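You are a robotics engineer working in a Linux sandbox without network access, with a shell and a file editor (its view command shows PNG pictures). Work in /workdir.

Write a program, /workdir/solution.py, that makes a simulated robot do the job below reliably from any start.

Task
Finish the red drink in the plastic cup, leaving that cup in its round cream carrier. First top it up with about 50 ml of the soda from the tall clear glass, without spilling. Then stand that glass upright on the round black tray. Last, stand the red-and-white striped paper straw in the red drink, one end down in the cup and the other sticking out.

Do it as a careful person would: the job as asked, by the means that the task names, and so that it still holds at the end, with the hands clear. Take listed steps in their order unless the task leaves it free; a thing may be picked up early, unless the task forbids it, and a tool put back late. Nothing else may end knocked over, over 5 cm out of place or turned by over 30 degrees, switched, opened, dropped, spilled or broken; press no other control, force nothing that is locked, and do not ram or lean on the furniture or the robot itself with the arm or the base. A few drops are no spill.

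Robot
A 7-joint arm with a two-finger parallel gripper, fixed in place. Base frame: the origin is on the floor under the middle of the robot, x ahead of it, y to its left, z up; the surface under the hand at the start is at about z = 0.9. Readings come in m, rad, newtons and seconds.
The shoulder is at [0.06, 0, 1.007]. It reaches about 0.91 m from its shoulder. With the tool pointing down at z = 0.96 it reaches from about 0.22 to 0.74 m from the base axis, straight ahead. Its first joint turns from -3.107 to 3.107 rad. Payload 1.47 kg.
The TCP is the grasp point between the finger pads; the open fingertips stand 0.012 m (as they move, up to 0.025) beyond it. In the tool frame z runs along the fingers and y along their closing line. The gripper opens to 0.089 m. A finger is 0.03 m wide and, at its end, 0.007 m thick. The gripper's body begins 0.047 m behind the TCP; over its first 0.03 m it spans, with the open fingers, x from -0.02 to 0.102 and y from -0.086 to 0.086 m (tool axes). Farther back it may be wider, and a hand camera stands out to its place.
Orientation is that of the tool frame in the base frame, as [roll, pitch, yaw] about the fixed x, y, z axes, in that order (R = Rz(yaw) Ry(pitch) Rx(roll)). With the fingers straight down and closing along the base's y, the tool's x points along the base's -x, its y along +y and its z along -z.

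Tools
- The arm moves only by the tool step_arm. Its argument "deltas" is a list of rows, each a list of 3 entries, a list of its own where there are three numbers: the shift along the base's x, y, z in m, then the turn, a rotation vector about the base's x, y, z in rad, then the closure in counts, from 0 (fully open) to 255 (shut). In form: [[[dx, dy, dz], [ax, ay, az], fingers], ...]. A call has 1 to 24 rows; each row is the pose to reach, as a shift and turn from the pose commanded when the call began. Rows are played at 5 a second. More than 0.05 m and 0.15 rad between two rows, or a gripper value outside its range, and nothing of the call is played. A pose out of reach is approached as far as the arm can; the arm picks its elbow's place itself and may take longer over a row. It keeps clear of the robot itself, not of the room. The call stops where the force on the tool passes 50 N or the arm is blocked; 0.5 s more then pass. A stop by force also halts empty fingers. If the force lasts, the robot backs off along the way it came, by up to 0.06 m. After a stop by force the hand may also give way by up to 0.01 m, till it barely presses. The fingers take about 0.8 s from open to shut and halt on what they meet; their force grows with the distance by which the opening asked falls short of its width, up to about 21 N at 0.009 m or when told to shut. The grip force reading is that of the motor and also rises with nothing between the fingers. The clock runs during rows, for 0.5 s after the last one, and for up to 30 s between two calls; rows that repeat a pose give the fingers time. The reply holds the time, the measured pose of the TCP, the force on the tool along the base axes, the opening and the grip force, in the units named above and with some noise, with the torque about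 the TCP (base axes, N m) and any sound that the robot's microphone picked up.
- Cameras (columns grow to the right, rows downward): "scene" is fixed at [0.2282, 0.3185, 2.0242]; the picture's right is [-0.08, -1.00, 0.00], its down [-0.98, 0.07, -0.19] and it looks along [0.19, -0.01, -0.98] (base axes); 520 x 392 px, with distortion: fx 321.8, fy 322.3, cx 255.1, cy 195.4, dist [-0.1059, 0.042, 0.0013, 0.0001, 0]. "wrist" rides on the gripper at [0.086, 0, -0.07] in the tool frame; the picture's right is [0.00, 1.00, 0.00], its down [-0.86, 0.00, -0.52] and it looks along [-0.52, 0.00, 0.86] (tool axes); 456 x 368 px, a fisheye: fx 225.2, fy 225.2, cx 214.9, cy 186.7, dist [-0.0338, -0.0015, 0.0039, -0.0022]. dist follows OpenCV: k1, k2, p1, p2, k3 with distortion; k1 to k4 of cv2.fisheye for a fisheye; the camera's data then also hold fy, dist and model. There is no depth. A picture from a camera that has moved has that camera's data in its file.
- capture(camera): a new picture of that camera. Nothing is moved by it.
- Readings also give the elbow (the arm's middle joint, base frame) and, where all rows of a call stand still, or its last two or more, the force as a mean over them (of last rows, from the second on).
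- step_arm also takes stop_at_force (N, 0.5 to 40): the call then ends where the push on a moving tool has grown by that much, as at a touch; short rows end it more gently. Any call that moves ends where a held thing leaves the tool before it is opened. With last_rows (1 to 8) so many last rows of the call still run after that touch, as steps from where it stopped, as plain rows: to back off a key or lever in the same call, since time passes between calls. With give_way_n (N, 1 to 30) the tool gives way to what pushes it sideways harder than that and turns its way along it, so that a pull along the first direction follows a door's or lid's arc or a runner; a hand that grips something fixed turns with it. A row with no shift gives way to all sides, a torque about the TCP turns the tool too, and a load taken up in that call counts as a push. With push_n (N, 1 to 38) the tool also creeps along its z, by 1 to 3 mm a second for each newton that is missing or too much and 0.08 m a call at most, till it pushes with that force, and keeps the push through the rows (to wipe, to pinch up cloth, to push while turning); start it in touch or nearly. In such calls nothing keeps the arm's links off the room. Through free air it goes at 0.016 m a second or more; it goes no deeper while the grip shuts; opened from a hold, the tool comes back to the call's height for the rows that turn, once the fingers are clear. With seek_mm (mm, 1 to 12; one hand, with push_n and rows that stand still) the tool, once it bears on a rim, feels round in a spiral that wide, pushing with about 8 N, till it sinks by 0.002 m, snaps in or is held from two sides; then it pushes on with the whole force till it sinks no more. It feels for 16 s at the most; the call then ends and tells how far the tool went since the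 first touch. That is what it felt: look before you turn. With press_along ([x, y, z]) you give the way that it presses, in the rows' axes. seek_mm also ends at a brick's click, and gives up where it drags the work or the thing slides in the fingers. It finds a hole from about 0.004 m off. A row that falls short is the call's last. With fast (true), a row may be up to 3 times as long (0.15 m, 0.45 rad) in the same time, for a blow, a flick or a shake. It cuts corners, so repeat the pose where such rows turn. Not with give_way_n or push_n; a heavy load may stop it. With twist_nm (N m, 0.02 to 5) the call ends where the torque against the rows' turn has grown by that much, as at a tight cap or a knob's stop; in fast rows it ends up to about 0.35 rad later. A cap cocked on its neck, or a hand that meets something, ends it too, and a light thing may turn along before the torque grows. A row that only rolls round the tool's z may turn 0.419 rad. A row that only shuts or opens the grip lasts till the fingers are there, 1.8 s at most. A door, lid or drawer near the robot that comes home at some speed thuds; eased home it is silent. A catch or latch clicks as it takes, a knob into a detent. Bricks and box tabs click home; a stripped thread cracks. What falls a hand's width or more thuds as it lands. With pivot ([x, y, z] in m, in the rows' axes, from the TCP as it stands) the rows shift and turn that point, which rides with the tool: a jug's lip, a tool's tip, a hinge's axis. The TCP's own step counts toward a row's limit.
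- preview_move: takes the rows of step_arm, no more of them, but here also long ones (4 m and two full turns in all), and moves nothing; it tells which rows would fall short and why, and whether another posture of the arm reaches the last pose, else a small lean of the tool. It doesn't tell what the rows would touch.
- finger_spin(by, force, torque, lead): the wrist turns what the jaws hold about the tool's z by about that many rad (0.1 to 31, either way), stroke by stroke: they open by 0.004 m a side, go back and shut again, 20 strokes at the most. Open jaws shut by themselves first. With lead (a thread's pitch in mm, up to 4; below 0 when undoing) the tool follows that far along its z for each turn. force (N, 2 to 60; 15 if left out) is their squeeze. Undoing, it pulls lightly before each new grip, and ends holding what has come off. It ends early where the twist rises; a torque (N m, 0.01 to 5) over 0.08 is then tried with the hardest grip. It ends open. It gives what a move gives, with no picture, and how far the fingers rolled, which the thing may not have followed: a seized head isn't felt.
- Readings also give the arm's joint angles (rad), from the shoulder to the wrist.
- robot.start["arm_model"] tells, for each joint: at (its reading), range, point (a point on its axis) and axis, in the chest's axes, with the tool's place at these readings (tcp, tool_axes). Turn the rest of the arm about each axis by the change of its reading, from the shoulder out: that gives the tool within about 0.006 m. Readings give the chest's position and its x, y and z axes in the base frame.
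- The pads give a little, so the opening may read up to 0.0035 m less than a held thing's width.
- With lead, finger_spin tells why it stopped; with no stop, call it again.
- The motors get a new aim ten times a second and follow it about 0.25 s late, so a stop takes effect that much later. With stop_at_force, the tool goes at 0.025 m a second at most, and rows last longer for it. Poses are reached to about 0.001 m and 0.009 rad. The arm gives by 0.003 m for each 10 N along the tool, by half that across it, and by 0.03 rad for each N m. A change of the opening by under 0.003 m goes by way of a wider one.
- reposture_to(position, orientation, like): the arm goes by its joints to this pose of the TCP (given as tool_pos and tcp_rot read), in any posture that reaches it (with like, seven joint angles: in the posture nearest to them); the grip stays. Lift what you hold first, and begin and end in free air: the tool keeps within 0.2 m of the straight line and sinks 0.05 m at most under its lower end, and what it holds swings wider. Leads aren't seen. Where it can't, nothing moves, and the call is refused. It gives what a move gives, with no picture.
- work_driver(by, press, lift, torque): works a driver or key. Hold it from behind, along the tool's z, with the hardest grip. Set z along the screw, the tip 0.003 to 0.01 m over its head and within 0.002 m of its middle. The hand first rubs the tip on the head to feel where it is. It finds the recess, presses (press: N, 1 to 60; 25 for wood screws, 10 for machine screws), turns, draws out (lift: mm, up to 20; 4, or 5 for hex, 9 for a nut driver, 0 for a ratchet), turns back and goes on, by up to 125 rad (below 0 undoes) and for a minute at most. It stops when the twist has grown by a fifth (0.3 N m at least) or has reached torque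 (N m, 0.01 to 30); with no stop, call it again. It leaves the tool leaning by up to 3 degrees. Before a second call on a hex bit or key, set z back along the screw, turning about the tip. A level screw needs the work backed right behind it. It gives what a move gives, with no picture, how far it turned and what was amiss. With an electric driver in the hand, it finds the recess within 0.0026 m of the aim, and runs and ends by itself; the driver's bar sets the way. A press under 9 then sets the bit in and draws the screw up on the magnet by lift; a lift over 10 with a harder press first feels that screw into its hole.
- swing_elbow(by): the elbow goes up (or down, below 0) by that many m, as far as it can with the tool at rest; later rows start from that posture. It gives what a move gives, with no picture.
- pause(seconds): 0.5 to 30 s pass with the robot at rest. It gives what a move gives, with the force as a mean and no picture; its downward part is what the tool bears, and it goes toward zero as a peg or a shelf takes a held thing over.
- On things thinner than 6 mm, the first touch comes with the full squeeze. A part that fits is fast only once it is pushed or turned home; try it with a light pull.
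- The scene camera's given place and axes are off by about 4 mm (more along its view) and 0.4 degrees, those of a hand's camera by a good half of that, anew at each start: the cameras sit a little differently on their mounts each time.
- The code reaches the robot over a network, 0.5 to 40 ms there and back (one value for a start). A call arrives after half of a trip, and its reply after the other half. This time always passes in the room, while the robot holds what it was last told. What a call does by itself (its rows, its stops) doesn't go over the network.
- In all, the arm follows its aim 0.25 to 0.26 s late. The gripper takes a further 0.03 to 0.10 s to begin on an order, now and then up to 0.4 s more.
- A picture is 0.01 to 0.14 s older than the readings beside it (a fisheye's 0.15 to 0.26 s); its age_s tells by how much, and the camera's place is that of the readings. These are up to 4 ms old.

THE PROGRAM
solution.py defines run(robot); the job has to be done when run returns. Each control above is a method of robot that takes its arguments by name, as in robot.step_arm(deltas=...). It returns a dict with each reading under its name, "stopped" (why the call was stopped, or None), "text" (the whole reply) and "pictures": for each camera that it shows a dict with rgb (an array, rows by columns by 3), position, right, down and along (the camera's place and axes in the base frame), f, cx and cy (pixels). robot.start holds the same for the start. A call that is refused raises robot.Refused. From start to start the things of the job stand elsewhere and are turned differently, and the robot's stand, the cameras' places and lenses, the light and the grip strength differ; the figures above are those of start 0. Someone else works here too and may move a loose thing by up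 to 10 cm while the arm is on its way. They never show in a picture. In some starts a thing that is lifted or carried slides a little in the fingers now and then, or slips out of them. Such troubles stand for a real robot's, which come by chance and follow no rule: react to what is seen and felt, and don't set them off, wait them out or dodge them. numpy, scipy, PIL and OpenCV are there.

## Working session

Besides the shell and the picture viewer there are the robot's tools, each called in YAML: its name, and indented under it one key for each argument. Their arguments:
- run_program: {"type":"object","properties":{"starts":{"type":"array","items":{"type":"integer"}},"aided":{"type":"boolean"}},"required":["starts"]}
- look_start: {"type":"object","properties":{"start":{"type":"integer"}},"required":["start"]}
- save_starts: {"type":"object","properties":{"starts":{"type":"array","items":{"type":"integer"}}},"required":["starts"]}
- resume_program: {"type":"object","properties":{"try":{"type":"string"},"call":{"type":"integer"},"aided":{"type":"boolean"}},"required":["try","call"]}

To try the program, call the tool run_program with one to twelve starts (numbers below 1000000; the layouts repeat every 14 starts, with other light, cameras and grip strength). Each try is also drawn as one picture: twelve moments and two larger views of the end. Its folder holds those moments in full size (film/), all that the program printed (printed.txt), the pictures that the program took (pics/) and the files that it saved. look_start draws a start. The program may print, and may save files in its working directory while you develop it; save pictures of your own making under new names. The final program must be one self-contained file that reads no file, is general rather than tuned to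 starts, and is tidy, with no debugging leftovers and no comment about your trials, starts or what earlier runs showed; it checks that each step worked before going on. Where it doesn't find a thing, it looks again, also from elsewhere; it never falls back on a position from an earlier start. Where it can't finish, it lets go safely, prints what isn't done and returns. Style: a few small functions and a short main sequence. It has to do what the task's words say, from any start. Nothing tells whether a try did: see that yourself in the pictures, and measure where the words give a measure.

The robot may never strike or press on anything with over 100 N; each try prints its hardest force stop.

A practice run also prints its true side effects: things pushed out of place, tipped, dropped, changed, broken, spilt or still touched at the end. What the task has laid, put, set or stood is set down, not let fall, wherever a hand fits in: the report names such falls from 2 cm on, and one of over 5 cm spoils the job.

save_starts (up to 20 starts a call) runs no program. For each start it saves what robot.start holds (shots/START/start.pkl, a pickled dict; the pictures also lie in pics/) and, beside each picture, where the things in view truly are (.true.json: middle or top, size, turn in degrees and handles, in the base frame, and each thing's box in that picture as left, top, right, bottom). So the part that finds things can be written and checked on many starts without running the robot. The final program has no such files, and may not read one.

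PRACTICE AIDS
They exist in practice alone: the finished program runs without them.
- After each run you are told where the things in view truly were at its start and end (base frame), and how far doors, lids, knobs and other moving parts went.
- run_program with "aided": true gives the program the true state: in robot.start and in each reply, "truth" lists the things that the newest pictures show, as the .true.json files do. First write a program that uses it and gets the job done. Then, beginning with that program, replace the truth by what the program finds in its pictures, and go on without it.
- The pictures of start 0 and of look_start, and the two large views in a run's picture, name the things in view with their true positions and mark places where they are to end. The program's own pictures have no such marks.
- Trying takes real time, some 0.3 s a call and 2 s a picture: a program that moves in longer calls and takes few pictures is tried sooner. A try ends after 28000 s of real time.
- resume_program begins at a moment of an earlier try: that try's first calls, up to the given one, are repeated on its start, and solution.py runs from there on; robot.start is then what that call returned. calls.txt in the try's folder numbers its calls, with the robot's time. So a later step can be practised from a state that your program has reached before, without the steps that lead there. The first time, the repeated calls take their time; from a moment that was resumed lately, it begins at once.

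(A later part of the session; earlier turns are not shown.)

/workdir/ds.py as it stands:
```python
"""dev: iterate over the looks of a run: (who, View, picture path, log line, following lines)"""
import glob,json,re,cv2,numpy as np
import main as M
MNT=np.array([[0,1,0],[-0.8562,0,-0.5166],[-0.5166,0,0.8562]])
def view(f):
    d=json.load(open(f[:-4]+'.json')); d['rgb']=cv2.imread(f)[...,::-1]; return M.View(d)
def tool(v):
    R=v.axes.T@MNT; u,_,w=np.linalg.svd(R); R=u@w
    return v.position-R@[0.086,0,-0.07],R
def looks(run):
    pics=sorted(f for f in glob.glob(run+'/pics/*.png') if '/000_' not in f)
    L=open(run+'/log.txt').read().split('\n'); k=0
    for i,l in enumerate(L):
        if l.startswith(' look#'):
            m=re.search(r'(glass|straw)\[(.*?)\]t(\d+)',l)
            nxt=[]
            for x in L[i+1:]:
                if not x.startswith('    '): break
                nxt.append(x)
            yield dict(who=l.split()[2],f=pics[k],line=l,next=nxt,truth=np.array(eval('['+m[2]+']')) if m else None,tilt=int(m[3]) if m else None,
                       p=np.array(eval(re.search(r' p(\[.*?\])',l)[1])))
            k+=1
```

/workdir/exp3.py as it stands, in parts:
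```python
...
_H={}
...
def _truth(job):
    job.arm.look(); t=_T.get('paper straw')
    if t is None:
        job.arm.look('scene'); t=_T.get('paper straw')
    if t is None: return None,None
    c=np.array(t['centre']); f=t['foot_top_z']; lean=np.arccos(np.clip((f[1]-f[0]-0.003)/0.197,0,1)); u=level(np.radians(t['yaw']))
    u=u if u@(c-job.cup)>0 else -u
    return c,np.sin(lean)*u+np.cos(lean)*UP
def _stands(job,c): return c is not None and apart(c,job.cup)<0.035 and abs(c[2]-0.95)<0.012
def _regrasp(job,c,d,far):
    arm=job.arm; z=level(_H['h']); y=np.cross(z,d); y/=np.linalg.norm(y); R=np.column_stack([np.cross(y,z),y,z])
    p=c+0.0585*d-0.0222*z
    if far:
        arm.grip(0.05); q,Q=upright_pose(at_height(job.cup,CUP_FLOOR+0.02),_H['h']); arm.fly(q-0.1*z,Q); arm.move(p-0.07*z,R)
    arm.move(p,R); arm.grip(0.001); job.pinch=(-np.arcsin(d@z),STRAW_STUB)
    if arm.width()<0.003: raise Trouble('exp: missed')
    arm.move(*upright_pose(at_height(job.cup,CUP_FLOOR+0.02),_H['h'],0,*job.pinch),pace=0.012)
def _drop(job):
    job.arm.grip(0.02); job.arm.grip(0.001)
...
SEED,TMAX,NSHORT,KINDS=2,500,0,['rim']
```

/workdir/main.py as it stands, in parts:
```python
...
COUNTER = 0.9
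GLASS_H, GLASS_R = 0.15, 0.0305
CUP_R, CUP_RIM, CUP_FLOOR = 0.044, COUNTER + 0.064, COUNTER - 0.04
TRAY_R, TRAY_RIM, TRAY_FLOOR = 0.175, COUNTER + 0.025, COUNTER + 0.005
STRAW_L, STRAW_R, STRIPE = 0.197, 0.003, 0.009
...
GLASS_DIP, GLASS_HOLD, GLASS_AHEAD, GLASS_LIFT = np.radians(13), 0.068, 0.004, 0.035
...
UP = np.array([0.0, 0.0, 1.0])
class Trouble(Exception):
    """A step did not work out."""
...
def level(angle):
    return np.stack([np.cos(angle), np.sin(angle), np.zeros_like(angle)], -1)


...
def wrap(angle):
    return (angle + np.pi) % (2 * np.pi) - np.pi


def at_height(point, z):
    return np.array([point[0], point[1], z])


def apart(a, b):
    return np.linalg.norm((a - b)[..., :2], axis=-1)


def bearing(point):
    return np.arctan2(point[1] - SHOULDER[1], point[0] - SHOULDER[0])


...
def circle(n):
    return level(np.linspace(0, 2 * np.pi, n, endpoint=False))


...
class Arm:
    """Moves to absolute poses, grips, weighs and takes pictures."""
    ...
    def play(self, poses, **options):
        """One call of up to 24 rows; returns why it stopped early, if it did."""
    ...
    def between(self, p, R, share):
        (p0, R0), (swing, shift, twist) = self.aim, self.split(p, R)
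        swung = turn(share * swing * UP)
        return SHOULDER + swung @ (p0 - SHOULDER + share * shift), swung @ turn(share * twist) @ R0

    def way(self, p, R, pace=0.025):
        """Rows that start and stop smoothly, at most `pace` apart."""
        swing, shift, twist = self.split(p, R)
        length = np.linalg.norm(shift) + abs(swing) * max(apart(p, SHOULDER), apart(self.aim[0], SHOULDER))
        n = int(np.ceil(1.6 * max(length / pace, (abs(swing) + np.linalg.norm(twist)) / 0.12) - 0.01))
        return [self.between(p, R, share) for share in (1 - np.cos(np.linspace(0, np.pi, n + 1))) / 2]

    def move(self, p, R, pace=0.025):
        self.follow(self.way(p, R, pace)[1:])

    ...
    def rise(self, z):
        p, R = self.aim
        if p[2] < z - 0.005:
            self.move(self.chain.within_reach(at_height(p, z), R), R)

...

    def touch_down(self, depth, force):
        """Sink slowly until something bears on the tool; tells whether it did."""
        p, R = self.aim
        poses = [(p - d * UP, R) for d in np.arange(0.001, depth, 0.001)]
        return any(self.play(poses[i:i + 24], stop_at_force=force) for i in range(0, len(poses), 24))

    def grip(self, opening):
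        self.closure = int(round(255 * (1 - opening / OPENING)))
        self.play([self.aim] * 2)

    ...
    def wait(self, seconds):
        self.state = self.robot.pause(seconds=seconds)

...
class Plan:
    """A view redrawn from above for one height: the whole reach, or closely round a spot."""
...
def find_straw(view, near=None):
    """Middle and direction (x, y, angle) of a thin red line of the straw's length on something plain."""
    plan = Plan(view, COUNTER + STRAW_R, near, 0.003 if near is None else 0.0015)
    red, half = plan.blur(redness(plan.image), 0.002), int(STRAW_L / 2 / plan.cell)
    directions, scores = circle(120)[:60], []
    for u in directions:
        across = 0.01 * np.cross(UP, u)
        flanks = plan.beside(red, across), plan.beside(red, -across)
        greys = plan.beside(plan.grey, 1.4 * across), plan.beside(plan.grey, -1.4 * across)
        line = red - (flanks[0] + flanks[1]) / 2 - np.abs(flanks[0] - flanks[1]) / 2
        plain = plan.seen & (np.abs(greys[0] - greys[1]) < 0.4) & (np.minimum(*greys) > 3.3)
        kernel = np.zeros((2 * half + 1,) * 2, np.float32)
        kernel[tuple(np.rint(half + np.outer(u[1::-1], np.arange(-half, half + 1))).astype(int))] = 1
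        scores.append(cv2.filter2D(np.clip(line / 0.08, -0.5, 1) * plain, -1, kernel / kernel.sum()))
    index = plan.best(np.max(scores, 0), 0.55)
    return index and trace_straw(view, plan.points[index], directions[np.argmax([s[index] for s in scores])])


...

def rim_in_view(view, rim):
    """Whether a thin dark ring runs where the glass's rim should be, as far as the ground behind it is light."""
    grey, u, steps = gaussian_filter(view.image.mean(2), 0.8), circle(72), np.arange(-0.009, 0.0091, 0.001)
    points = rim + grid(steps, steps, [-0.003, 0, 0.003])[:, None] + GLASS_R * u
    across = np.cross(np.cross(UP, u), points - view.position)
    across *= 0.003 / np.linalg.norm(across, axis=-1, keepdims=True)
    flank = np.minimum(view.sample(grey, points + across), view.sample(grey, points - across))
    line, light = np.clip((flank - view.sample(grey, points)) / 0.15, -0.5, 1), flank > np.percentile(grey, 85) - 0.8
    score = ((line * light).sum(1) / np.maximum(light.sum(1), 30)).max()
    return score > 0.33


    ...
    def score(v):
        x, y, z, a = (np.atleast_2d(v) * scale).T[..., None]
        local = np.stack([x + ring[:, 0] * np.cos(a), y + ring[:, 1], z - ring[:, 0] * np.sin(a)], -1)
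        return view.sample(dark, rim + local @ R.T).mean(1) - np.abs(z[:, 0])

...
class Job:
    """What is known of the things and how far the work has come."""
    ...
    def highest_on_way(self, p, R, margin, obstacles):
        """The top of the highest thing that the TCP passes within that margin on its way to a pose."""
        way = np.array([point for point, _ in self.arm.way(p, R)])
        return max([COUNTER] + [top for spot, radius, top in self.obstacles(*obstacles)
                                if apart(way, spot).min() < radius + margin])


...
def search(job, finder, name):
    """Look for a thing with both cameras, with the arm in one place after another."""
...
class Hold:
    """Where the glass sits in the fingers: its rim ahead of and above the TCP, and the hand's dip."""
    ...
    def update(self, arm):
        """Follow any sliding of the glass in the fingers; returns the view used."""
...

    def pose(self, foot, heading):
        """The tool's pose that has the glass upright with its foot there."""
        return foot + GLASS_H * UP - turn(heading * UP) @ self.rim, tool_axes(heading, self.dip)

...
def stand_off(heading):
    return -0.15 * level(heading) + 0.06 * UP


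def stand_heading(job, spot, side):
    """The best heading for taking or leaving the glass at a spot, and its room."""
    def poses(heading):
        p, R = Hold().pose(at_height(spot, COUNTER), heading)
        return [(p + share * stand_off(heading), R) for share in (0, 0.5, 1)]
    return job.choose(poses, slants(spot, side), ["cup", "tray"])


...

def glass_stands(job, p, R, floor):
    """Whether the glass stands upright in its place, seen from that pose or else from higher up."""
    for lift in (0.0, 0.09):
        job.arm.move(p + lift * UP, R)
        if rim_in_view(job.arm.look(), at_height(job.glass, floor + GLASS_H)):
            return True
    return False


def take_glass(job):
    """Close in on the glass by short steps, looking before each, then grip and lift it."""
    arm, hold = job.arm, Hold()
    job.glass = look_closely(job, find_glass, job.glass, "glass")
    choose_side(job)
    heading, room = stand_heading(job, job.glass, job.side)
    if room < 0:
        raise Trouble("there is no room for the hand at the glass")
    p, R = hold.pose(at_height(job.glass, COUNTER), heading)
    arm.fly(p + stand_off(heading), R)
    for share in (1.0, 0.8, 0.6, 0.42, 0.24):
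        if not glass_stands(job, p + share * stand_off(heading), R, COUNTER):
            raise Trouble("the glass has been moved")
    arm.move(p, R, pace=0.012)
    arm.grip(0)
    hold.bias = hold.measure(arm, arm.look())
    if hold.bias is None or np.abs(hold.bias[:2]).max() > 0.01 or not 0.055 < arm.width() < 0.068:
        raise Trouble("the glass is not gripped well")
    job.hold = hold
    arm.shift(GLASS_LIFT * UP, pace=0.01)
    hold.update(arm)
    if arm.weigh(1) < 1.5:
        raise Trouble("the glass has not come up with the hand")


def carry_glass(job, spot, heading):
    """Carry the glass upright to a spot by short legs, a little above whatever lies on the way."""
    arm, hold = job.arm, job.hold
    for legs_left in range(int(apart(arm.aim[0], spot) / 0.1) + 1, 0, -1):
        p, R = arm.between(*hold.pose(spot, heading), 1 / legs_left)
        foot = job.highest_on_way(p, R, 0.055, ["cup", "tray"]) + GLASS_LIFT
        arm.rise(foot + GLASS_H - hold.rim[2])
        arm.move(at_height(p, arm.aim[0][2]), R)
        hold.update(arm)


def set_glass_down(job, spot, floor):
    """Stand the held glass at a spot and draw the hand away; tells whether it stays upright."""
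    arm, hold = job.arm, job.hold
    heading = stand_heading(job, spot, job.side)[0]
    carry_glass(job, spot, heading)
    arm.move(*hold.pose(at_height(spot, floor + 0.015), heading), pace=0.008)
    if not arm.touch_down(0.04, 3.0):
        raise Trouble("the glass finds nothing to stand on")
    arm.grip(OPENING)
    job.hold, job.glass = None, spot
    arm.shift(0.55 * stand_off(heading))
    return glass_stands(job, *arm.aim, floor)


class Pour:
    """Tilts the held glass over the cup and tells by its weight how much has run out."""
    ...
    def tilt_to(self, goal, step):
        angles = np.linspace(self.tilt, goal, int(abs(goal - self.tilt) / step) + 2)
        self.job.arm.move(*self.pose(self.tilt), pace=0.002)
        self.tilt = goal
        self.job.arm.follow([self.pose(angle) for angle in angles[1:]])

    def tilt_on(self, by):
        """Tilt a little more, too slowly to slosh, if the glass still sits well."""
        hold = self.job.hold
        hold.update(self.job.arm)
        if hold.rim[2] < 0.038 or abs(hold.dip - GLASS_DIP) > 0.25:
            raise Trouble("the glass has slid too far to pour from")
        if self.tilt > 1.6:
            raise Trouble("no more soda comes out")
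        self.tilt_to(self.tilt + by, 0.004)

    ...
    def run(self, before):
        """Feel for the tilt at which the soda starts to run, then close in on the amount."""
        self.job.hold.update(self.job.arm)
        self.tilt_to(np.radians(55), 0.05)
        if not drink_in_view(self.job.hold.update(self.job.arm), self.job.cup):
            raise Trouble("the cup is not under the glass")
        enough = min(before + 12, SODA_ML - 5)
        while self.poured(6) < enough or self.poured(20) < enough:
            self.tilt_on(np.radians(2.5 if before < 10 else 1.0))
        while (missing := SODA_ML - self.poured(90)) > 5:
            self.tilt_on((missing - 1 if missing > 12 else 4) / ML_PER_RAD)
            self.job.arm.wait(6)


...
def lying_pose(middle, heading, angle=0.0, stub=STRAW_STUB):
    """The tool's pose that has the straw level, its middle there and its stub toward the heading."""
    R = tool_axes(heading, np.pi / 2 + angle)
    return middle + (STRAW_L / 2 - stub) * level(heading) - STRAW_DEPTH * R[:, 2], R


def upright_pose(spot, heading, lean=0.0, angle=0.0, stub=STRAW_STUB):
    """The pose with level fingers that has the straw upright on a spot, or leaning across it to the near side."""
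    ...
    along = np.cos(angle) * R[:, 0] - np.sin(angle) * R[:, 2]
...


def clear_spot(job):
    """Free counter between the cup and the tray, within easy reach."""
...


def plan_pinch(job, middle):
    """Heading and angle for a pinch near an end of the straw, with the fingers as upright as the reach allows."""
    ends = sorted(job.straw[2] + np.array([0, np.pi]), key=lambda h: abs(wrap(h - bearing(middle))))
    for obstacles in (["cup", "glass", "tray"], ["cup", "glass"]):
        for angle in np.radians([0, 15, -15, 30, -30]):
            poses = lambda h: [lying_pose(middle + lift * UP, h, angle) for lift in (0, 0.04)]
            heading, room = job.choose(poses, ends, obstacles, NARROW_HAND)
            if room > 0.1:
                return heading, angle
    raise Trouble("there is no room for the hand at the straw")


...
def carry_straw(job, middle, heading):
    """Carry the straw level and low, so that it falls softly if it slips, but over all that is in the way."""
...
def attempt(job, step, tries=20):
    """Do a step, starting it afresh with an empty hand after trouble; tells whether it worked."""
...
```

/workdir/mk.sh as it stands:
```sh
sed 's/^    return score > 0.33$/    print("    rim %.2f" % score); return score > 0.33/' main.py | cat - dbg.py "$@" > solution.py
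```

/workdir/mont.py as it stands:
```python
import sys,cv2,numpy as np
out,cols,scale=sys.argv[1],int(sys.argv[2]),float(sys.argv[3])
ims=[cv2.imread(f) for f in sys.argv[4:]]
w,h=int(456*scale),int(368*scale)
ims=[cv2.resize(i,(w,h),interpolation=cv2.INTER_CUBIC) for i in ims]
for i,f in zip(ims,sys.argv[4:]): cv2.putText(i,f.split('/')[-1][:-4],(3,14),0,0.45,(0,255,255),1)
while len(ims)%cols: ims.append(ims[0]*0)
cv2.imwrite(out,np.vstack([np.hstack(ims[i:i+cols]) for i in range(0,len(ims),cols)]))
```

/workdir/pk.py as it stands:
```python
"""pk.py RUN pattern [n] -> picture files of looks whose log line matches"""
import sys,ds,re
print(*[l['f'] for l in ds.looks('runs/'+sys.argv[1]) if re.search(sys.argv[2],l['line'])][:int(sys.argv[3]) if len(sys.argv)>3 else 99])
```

```bash
cd /workdir && cat > t14.py <<'E'
import ds,re,glob,numpy as np,main as M,sys
sc=[0]
ob=M.Plan.best
def best(self,score,least):
    i=ob(self,score,-9); sc[0]=score[i]; return ob(self,score,0.3)
M.Plan.best=best
for run in ['runs/016_start5','runs/016_start6','runs/016_start2','runs/016_start12']:
    for l in ds.looks(run):
        if l['who']=='hover_over_straw/look_closely':
            v=ds.view(l['f']); p,R=ds.tool(v); h=R[:,0]+R[:,2]; h=np.arctan2(h[1],h[0]); near=p+0.05*M.level(h)
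            m=re.search(r'straw\[(.*?)\]',l['line'])
            r=M.find_straw(v,near); print(l['f'][5:],'near',near[:2].round(3),'sc %.2f'%sc[0],None if r is None else r.round(3),m and m[1])
E
python t14.py; python mont.py /tmp/m.png 3 1.0 $(python pk.py 016_start5 'look#(144|162|166|172|176|139) ')
```

```text
016_start5/pics/083_wrist.png near [ 0.303 -0.179] sc 1.00 [ 0.31  -0.177  0.808] 0.311, -0.178, 0.903
016_start5/pics/173_wrist.png near [ 0.626 -0.308] sc 0.47 [ 0.591 -0.358  1.066] 0.591, -0.353, 0.951
016_start5/pics/195_wrist.png near [ 0.625 -0.32 ] sc 0.47 [ 0.63  -0.303  0.902] 0.591, -0.353, 0.951
016_start5/pics/206_wrist.png near [ 0.371 -0.047] sc 0.19 None 0.591, -0.353, 0.951
016_start5/pics/217_wrist.png near [ 0.625 -0.314] sc 0.48 [ 0.633 -0.302  0.868] 0.591, -0.353, 0.951
016_start5/pics/241_wrist.png near [ 0.626 -0.308] sc 0.47 [ 0.59  -0.359  1.055] 0.591, -0.353, 0.951
016_start5/pics/263_wrist.png near [ 0.629 -0.312] sc 0.46 [ 0.629 -0.304  0.92 ] 0.591, -0.353, 0.951
016_start5/pics/273_wrist.png near [ 0.346 -0.043] sc 0.15 None 0.591, -0.353, 0.951
016_start5/pics/289_wrist.png near [ 0.62  -0.342] sc 0.46 [ 0.638 -0.298  0.808] 0.591, -0.353, 0.951
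016_start5/pics/313_wrist.png near [ 0.627 -0.309] sc 0.47 [ 0.589 -0.361  1.045] 0.591, -0.353, 0.951
016_start5/pics/329_wrist.png near [ 0.601 -0.367] sc 0.47 [ 0.636 -0.298  0.824] 0.591, -0.353, 0.951
016_start5/pics/339_wrist.png near [ 0.361 -0.044] sc 0.12 None 0.591, -0.353, 0.951
016_start5/pics/349_wrist.png near [ 0.608 -0.346] sc 0.45 [ 0.636 -0.299  0.856] 0.591, -0.353, 0.951
016_start5/pics/372_wrist.png near [ 0.627 -0.308] sc 0.48 [ 0.633 -0.303  0.823] 0.591, -0.353, 0.951
016_start5/pics/383_wrist.png near [ 0.629 -0.314] sc 0.46 [ 0.633 -0.304  0.824] 0.591, -0.353, 0.951
016_start5/pics/399_wrist.png near [ 0.627 -0.316] sc 0.47 [ 0.633 -0.303  0.829] 0.591, -0.353, 0.951
016_start5/pics/409_wrist.png near [ 0.37  -0.055] sc 0.14 None 0.591, -0.353, 0.951
016_start5/pics/432_wrist.png near [ 0.626 -0.308] sc 0.48 [ 0.59  -0.36   1.051] 0.591, -0.353, 0.951
016_start5/pics/442_wrist.png near [ 0.623 -0.333] sc 0.49 [ 0.641 -0.296  0.792] 0.591, -0.353, 0.951
016_start5/pics/464_wrist.png near [ 0.63 -0.31] sc 0.49 [ 0.63  -0.303  0.904] 0.591, -0.353, 0.951
016_start5/pics/474_wrist.png near [ 0.361 -0.05 ] sc 0.20 None 0.591, -0.353, 0.951
016_start5/pics/503_wrist.png near [ 0.626 -0.309] sc 0.46 [ 0.616 -0.322  0.791] 0.591, -0.353, 0.951
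016_start5/pics/525_wrist.png near [ 0.614 -0.344] sc 0.48 [ 0.638 -0.298  0.81 ] 0.591, -0.353, 0.951
016_start5/pics/535_wrist.png near [ 0.36  -0.046] sc 0.16 None 0.591, -0.353, 0.951
016_start5/pics/545_wrist.png near [ 0.621 -0.325] sc 0.47 [ 0.635 -0.301  0.84 ] 0.591, -0.353, 0.951
016_start6/pics/079_wrist.png near [0.336 0.131] sc 1.00 [0.343 0.131 2.191] 0.345, 0.129, 0.903
016_start6/pics/170_wrist.png near [0.614 0.099] sc 0.55 [ 0.606  0.105 -0.043] 0.671, 0.1, 0.95
016_start6/pics/200_wrist.png near [0.606 0.103] sc 0.84 [0.601 0.102 0.002] 0.624, 0.099, 0.938
016_start6/pics/235_wrist.png near [0.656 0.095] sc 0.82 [ 0.604  0.1   -0.013] 0.628, 0.097, 0.939
016_start6/pics/238_wrist.png near [0.604 0.099] sc 0.81 [ 0.6    0.1   -0.012] 0.628, 0.097, 0.939
016_start6/pics/273_wrist.png near [0.663 0.095] sc 0.78 [0.604 0.102 0.016] 0.63, 0.099, 0.939
016_start6/pics/276_wrist.png near [0.604 0.1  ] sc 0.80 [0.599 0.101 0.011] 0.63, 0.099, 0.939
016_start6/pics/308_wrist.png near [0.662 0.095] sc 0.78 [0.604 0.1   0.003] 0.626, 0.097, 0.938
016_start6/pics/311_wrist.png near [0.602 0.099] sc 0.83 [ 0.6    0.1   -0.002] 0.626, 0.097, 0.938
016_start6/pics/345_wrist.png near [0.656 0.093] sc 0.74 [ 0.604  0.097 -0.047] 0.634, 0.093, 0.94
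016_start6/pics/348_wrist.png near [0.604 0.096] sc 0.78 [0.602 0.097 3.093] 0.634, 0.093, 0.94
016_start2/pics/084_wrist.png near [0.256 0.343] sc 0.99 [0.253 0.346 2.344] 0.253, 0.344, 0.903
016_start2/pics/172_wrist.png near [0.601 0.271] sc 0.70 [0.599 0.278 2.246] 0.621, 0.244, 0.944
016_start2/pics/217_wrist.png near [0.521 0.318] sc 1.00 [0.523 0.32  1.488] 0.522, 0.316, 0.903
016_start2/pics/299_wrist.png near [0.558 0.217] sc 0.60 [0.582 0.216 2.789] 0.593, 0.208, 0.944
016_start2/pics/343_wrist.png near [0.523 0.316] sc 1.00 [0.522 0.319 1.487] 0.521, 0.316, 0.903
016_start12/pics/087_wrist.png near [0.472 0.169] sc 1.00 [0.457 0.18  0.841] 0.461, 0.177, 0.903
016_start12/pics/179_wrist.png near [0.531 0.303] sc 0.99 [0.525 0.304 1.452] 0.53, 0.303, 0.903
016_start12/pics/262_wrist.png near [0.685 0.262] sc 0.51 [0.675 0.264 1.726] 0.687, 0.212, 0.947
016_start12/pics/276_wrist.png near [0.694 0.253] sc 0.56 [0.673 0.263 1.742] 0.687, 0.212, 0.947
016_start12/pics/319_wrist.png near [0.533 0.301] sc 0.99 [0.528 0.304 1.447] 0.533, 0.303, 0.903
```

View /tmp/m.png

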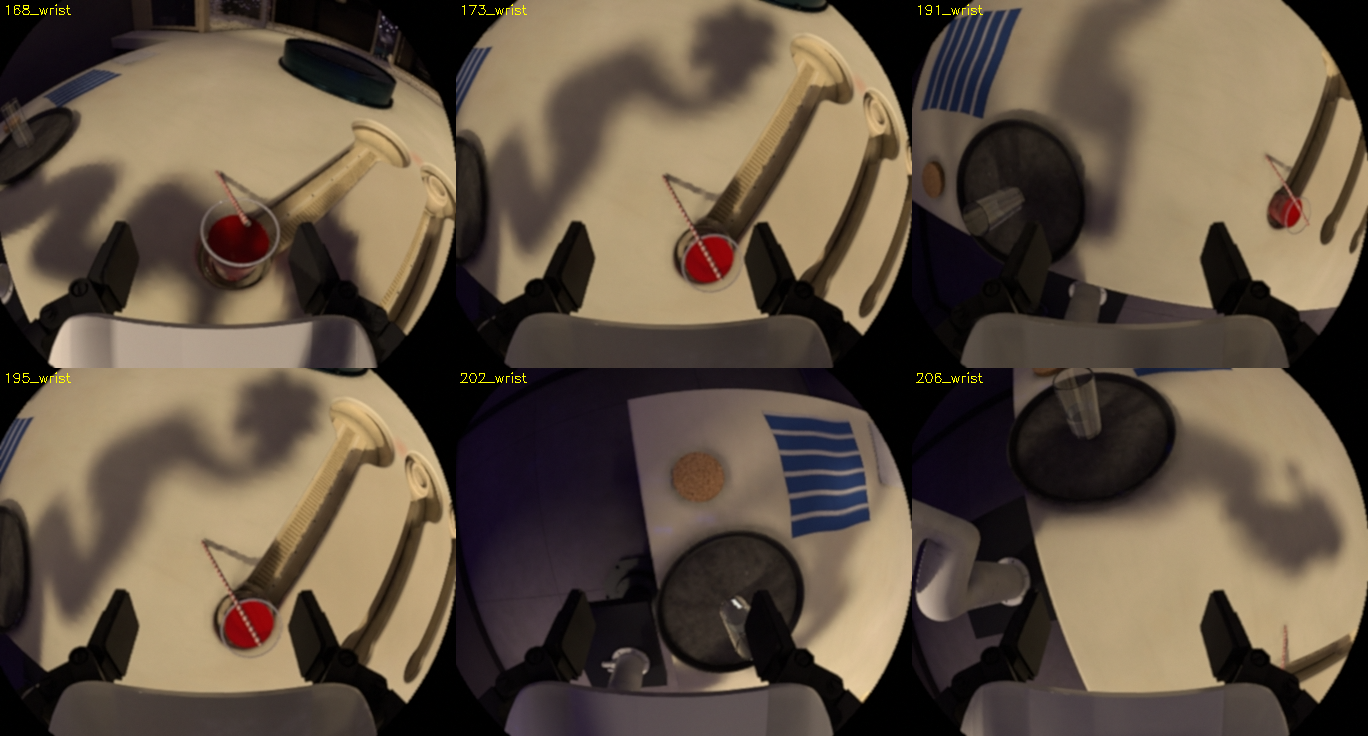

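```bash
cd /workdir && for r in runs/015_* runs/016_*; do echo -n "$r: "; grep -A1 'set_glass_down/glass_stands' $r/log.txt | grep ' rim ' | tr -s ' \n' ' '; echo -n ' | take: '; grep -A1 'take_glass/glass_stands' $r/log.txt | grep ' rim ' | sed 's/rim//' | tr -s ' \n' ' '; echo; done; python mont.py /tmp/m.png 5 0.7 $(for r in runs/015_* runs/016_*; do python pk.py $(basename $r) 'set_glass_down/glass_stands' 1; done)
```

```text
runs/015_start0:  rim 0.93  | take:  0.84 0.89 0.90 0.91 0.94 
runs/015_start10:  rim 0.94  | take:  0.83 0.88 0.92 0.89 0.92 
runs/015_start11:  rim 0.95  | take:  0.82 0.89 0.90 0.92 0.89 
runs/015_start13:  rim 0.84  | take:  0.84 0.87 0.88 0.95 0.96 
runs/015_start2:  rim 0.81  | take:  0.48 0.56 0.66 0.88 0.99 
runs/015_start3:  rim 0.90  | take:  0.79 0.88 0.94 0.94 0.99 
runs/015_start4:  rim 0.95  | take:  0.76 0.79 0.89 0.92 0.92 
runs/015_start7:  rim 0.93  | take:  0.84 0.87 0.91 0.91 0.97 
runs/015_start8:  rim 0.87  | take:  0.80 0.83 0.85 0.84 0.91 
runs/015_start9:  rim 0.89  | take:  0.78 0.85 0.88 0.89 0.93 
runs/016_start0:  rim 1.00  | take:  0.82 0.89 0.95 0.92 0.96 
runs/016_start1:  rim 0.04 rim 0.07  | take:  0.66 0.77 0.81 0.88 0.92 
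runs/016_start12:  rim 0.62  | take:  0.82 0.83 0.88 0.97 0.98 
runs/016_start2:  rim 0.73  | take:  0.52 0.57 0.73 0.86 1.00 
runs/016_start5:  rim 0.67  | take:  0.75 0.80 0.84 0.86 0.91 
runs/016_start6:  rim 0.69  | take:  0.78 0.82 0.89 0.93 0.89 
```

View /tmp/m.png

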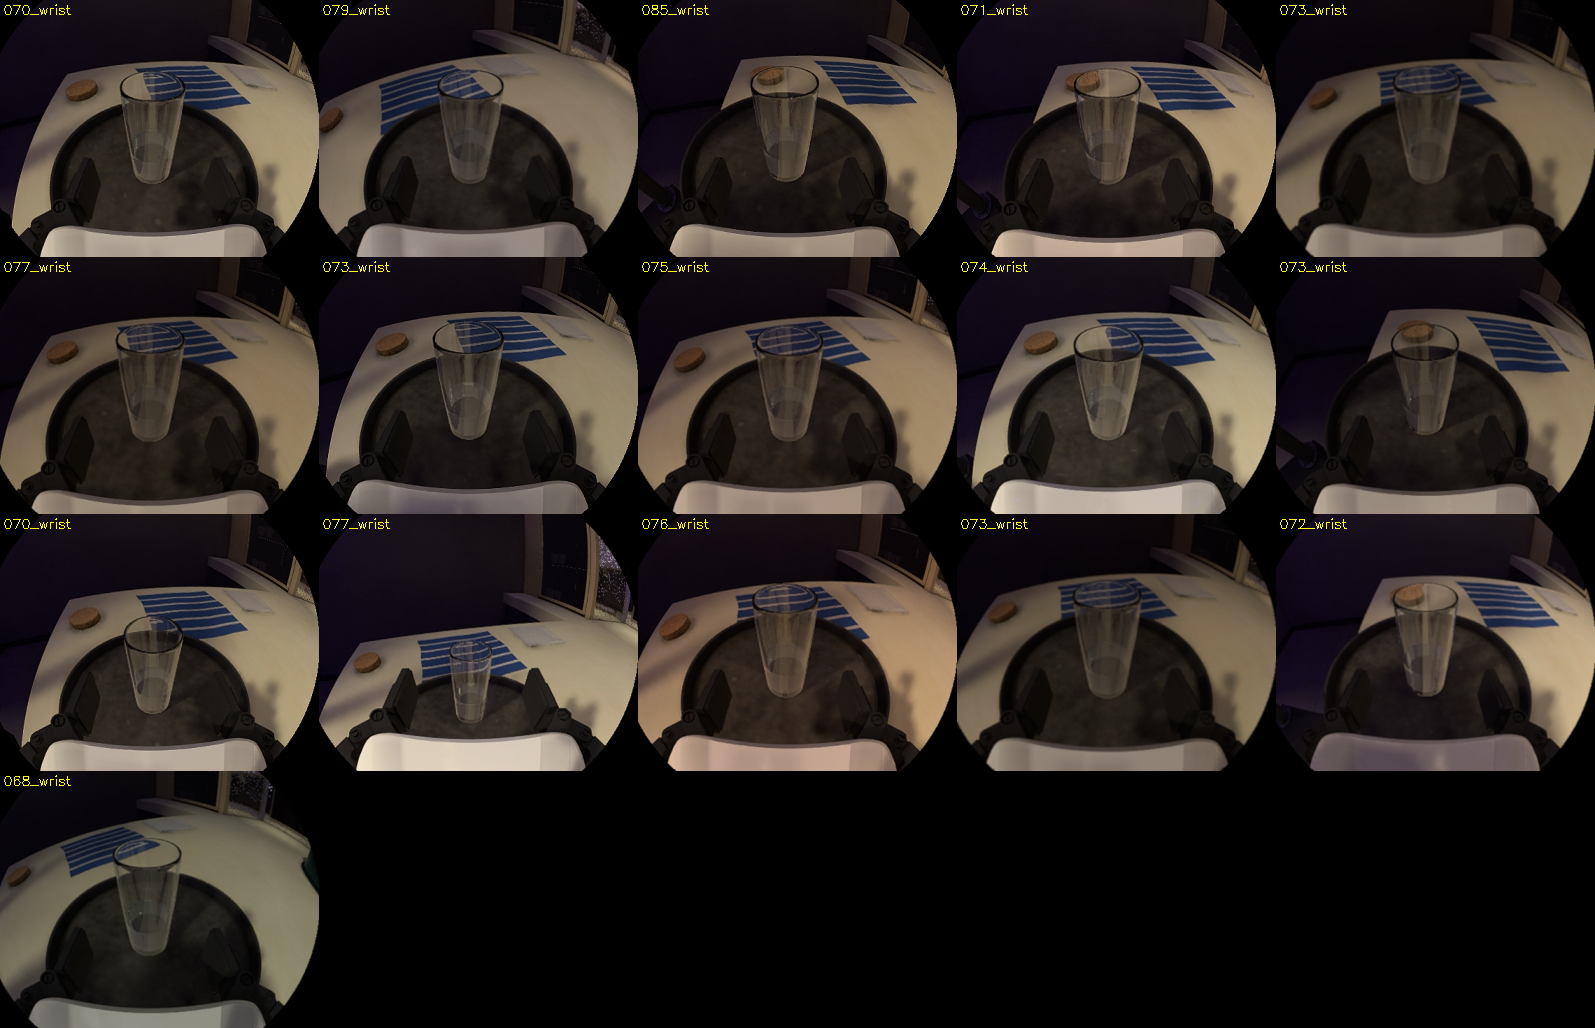

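```bash
cd /workdir && cp main.py main_v3.py && python - <<'E'
s=open('main.py').read()
def rep(a,b):
    global s
    assert s.count(a)==1,(s.count(a),a)
    s=s.replace(a,b)
rep('''    def touch_down(self, depth, force):
        """Sink slowly until something bears on the tool; tells whether it did."""
        p, R = self.aim
        poses = [(p - d * UP, R) for d in np.arange(0.001, depth, 0.001)]
        return any(self.play(poses[i:i + 24], stop_at_force=force) for i in range(0, len(poses), 24))
''','''    def feel(self, poses, force):
        """Follow the rows slowly until something bears on the tool; tells whether it did."""
        return any(self.play(poses[i:i + 24], stop_at_force=force) for i in range(0, len(poses), 24))

    def touch_down(self, depth):
        p, R = self.aim
        return self.feel([(p - d * UP, R) for d in np.arange(0.001, depth, 0.001)], 3.0)
''')
import re
s,n=re.subn(r'touch_down\((0\.\d+), 3\.0\)',r'touch_down(\1)',s); print(n)
rep('''    index = plan.best(np.max(scores, 0), 0.55)''','''    index = plan.best(np.max(scores, 0), 0.55 if near is None else 0.4)''')
rep('''def rim_in_view(view, rim):
    """Whether a thin dark ring runs where the glass's rim should be, as far as the ground behind it is light."""
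    grey, u, steps = gaussian_filter(view.image.mean(2), 0.8), circle(72), np.arange(-0.009, 0.0091, 0.001)
''','''def rim_in_view(view, rim, leeway):
    """Whether a thin dark ring runs where the glass's rim should be, as far as the ground behind it is light."""
    grey, u, steps = gaussian_filter(view.image.mean(2), 0.8), circle(72), np.arange(-leeway, leeway + 1e-4, 0.001)
''')
rep('''def glass_stands(job, p, R, floor):''','''def glass_stands(job, p, R, floor, leeway):''')
rep('''at_height(job.glass, floor + GLASS_H)):''','''at_height(job.glass, floor + GLASS_H), leeway):''')
rep('''share * stand_off(heading), R, COUNTER):''','''share * stand_off(heading), R, COUNTER, 0.009):''')
rep('''    return glass_stands(job, *arm.aim, floor)''','''    return glass_stands(job, *arm.aim, floor, 0.045)''')
rep('''    def pose(self, foot, heading):
        """The tool's pose that has the glass upright''','''    def insist_firm(self):
        if self.rim[2] < 0.038 or abs(self.dip - GLASS_DIP) > 0.25:
            raise Trouble("the glass has slid too far in the fingers")

    def pose(self, foot, heading):
        """The tool's pose that has the glass upright''')
a=s.index('def carry_glass'); b=s.index('def set_glass_down')
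s=s[:a]+'''def room_for_glass(job, spot):
    """Whether the glass could be left on the counter there, and be taken again."""
    if job.straw is None or apart(spot, job.cup) < 0.14 or apart(spot, job.tray) < TRAY_R + 0.05:
        return False
    straw = job.straw + np.outer(np.linspace(-0.5, 0.5, 9) * STRAW_L, level(job.straw[2]))
    return apart(spot, straw).min() > 0.05 and stand_heading(job, spot, job.side)[1] > 0.3


def carry_glass(job, spot, heading):
    """Carry the glass upright and low to a spot, by short legs that end at any touch."""
    arm, hold = job.arm, job.hold
    for _ in range(30):
        here, (goal, axes) = at_height(arm.aim[0], 0.0), hold.pose(spot, heading)
        if apart(here, goal) < 0.02:
            return
        if room_for_glass(job, here):
            job.glass = here
            hold.insist_firm()
        p, R = arm.between(goal, axes, 1 / np.ceil(apart(here, goal) / 0.08))
        foot = max(job.highest_on_way(p, R, 0.055, ["cup", "tray"]) + 0.018, COUNTER + GLASS_LIFT)
        height = foot + GLASS_H - hold.rim[2]
        if arm.aim[0][2] < height - 0.005:
            arm.rise(height)
        else:
            arm.feel(arm.way(at_height(p, arm.aim[0][2]), R)[1:], 2.5)
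        hold.update(arm)
    raise Trouble("the glass cannot be brought to its place")


'''+s[b:]
rep('''        hold = self.job.hold
        hold.update(self.job.arm)
        if hold.rim[2] < 0.038 or abs(hold.dip - GLASS_DIP) > 0.25:
            raise Trouble("the glass has slid too far to pour from")
''','''        self.job.hold.update(self.job.arm)
        self.job.hold.insist_firm()
''')
rep('''        self.job.hold.update(self.job.arm)
        self.tilt_to(np.radians(55), 0.05)''','''        self.job.hold.update(self.job.arm)
        self.job.hold.insist_firm()
        self.tilt_to(np.radians(55), 0.05)''')
rep('''    ends = sorted(job.straw[2] + np.array([0, np.pi]), key=lambda h: abs(wrap(h - bearing(middle))))
''','''    ends = sorted(job.straw[2] + np.array([0, np.pi]), key=lambda h: abs(wrap(h - bearing(middle))))
    ends = [h for h in ends if apart(middle + STRAW_L / 2 * level(h), job.cup) > CUP_R + 0.02]
''')
open('main.py','w').write(s)
E
cat > t15.py <<'E'
import ds,re,glob,numpy as np,sys,time
src=open('main.py').read().replace('    return score > 0.33\n','    return score\n'); M={}; exec(src,M)
for run in sorted(glob.glob('runs/016_*')+glob.glob('runs/015_start[0-4]')):
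    for l in ds.looks(run):
        if l['who']=='set_glass_down/glass_stands':
            v=ds.view(l['f']); p,R=ds.tool(v); h=R[:,0]+R[:,2]; h=np.arctan2(h[1],h[0]); rim=M['at_height'](p+0.0865*M['level'](h),1.055)
            t=time.time(); s=M['rim_in_view'](v,rim,0.045); t=time.time()-t
            side=M['level'](h+np.pi/2)
            print(l['f'][5:],rim.round(3),l['truth'],'%.2f'%s,'beside',[round(M['rim_in_view'](v,rim+d*side,0.045),2) for d in (-0.12,0.12)],'%.1fs'%t)
E
python t15.py
```

```text
4
015_start0/pics/070_wrist.png [0.228 0.619 1.055] [0.227 0.62  0.979] 0.91 beside [np.float64(0.34), np.float64(0.05)] 1.8s
015_start2/pics/073_wrist.png [0.272 0.661 1.055] [0.273 0.662 0.98 ] 0.78 beside [np.float64(0.1), np.float64(0.03)] 1.3s
015_start3/pics/077_wrist.png [0.252 0.577 1.055] [0.252 0.58  0.979] 0.90 beside [np.float64(0.16), np.float64(0.1)] 1.9s
015_start4/pics/073_wrist.png [0.506 0.234 1.055] [0.507 0.23  0.979] 0.91 beside [np.float64(0.26), np.float64(0.03)] 1.3s
016_start0/pics/070_wrist.png [0.226 0.622 1.055] [0.231 0.617 0.979] 1.00 beside [np.float64(0.18), np.float64(0.01)] 1.5s
016_start1/pics/077_wrist.png [0.307 0.712 1.055] [0.29  0.746 0.979] 0.68 beside [np.float64(0.04), np.float64(-0.0)] 1.4s
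016_start1/pics/080_wrist.png [0.308 0.713 1.055] [0.29  0.746 0.979] 0.55 beside [np.float64(0.03), np.float64(0.09)] 1.5s
016_start12/pics/076_wrist.png [0.261 0.69  1.055] [0.26  0.691 0.98 ] 0.57 beside [np.float64(0.09), np.float64(0.04)] 1.3s
016_start2/pics/073_wrist.png [0.273 0.662 1.055] [0.273 0.661 0.98 ] 0.72 beside [np.float64(0.08), np.float64(0.04)] 1.3s
016_start5/pics/072_wrist.png [0.376 0.229 1.055] [0.376 0.23  0.979] 0.67 beside [np.float64(0.39), np.float64(0.0)] 1.3s
016_start6/pics/068_wrist.png [0.437 0.504 1.055] [0.437 0.505 0.979] 0.71 beside [np.float64(-0.03), np.float64(0.6)] 1.3s
```

```bash
cd /workdir && sed -i 's/circle(72), np.arange(-leeway, leeway + 1e-4, 0.001)/circle(72), np.linspace(-leeway, leeway, 37)/' main.py && python t15.py && cat > exp4.py <<'E'

# ======== experiment: forced glass slips, no pouring
_S=dict(n=-1)
_up=Hold.update
def _update(self,arm):
    if _sys._getframe(1).f_code.co_name=='carry_glass':
        _S['n']-=1
        if _S['n']==0:
            print('forced slip at',arm.aim[0],arm.state['time']); arm.grip(0.066); arm.grip(0)
    return _up(self,arm)
Hold.update=_update
_w0=Arm.weigh
Arm.weigh=lambda s,t:_w0(s,min(t,1))
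Pour.poured=lambda s,t:50.0
def _run(robot):
    job=Job(robot); arm=job.arm; rng=np.random.default_rng(int(robot.start['tool_pos'][0]*1e4)+SEED)
    attempt(job,survey); job.full_weight=4.0
    _S['n']=rng.integers(1,4); print('top',attempt(job,top_up,3),'left',_S['n'])
    _S['n']=rng.integers(1,8); print('tray',attempt(job,glass_to_tray,3),'left',_S['n'],arm.state['time'])
    ok=attempt(job,straw_to_cup,4); c,d=_truth(job); print('T%.0f result'%arm.state['time'],ok,'truly',_stands(job,c),c,d)
    if not _stands(job,c) or arm.state['time']>380: return
    try:
        _regrasp(job,c,d,True); h=_H['h']; spot=clear_spot(job); h1=h+bearing(spot)-bearing(job.cup)
        arm.move(*upright_pose(at_height(job.cup,CUP_RIM+0.02),h,0,*job.pinch),pace=0.015); t=rng.uniform(0,1)
        arm.move(*upright_pose(at_height(spot,CUP_RIM+0.02),h1,0,*job.pinch))
        arm.move(*lying_pose(at_height(spot,0.997),h1,*job.pinch)); az=bearing(job.cup)+np.radians(75+130*t)
        m=at_height(job.cup+0.07*level(az),CUP_RIM+0.012); carry_straw(job,m,az); arm.move(*lying_pose(m,az,*job.pinch))
        _drop(job); arm.wait(2); c,d=_truth(job); print('forced','%.2f'%t,'->',c,d)
    except Trouble as e: print('exp trouble',e)
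    attempt(job,let_go,4)
    ok=attempt(job,straw_to_cup,3); c,d=_truth(job); print('T%.0f result'%arm.state['time'],ok,'truly',_stands(job,c),c,d)
E
./mk.sh exp3.py exp4.py && python -c "
import ast;ast.parse(open('solution.py').read())" && python -m pyflakes main.py; grep -n 'touch_down' solution.py
```

```text
015_start0/pics/070_wrist.png [0.228 0.619 1.055] [0.227 0.62  0.979] 0.87 beside [np.float64(0.3), np.float64(0.04)] 0.2s
015_start2/pics/073_wrist.png [0.272 0.661 1.055] [0.273 0.662 0.98 ] 0.73 beside [np.float64(0.1), np.float64(0.03)] 0.2s
015_start3/pics/077_wrist.png [0.252 0.577 1.055] [0.252 0.58  0.979] 0.91 beside [np.float64(0.15), np.float64(0.09)] 0.3s
015_start4/pics/073_wrist.png [0.506 0.234 1.055] [0.507 0.23  0.979] 0.86 beside [np.float64(0.25), np.float64(0.07)] 0.3s
016_start0/pics/070_wrist.png [0.226 0.622 1.055] [0.231 0.617 0.979] 0.99 beside [np.float64(0.15), np.float64(0.0)] 0.2s
016_start1/pics/077_wrist.png [0.307 0.712 1.055] [0.29  0.746 0.979] 0.62 beside [np.float64(0.04), np.float64(-0.0)] 0.2s
016_start1/pics/080_wrist.png [0.308 0.713 1.055] [0.29  0.746 0.979] 0.44 beside [np.float64(0.03), np.float64(0.05)] 0.3s
016_start12/pics/076_wrist.png [0.261 0.69  1.055] [0.26  0.691 0.98 ] 0.44 beside [np.float64(0.09), np.float64(0.04)] 0.3s
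016_start2/pics/073_wrist.png [0.273 0.662 1.055] [0.273 0.661 0.98 ] 0.72 beside [np.float64(0.08), np.float64(0.02)] 0.3s
016_start5/pics/072_wrist.png [0.376 0.229 1.055] [0.376 0.23  0.979] 0.56 beside [np.float64(0.37), np.float64(0.0)] 0.3s
016_start6/pics/068_wrist.png [0.437 0.504 1.055] [0.437 0.505 0.979] 0.69 beside [np.float64(-0.03), np.float64(0.53)] 0.3s
231:    def touch_down(self, depth):
671:    if not arm.touch_down(0.04):
826:    if arm.touch_down(0.055):
856:    arm.touch_down(0.05)
877:    if not arm.touch_down(0.035):
python3.13: No module named pyflakes
```

```bash
cd /workdir && sed -i 's/circle(72), np.linspace(-leeway, leeway, 37)/circle(72), np.arange(-leeway, leeway + 1e-4, 0.001)/' main.py && ./mk.sh exp3.py exp4.py
```

```text
(no output)
```

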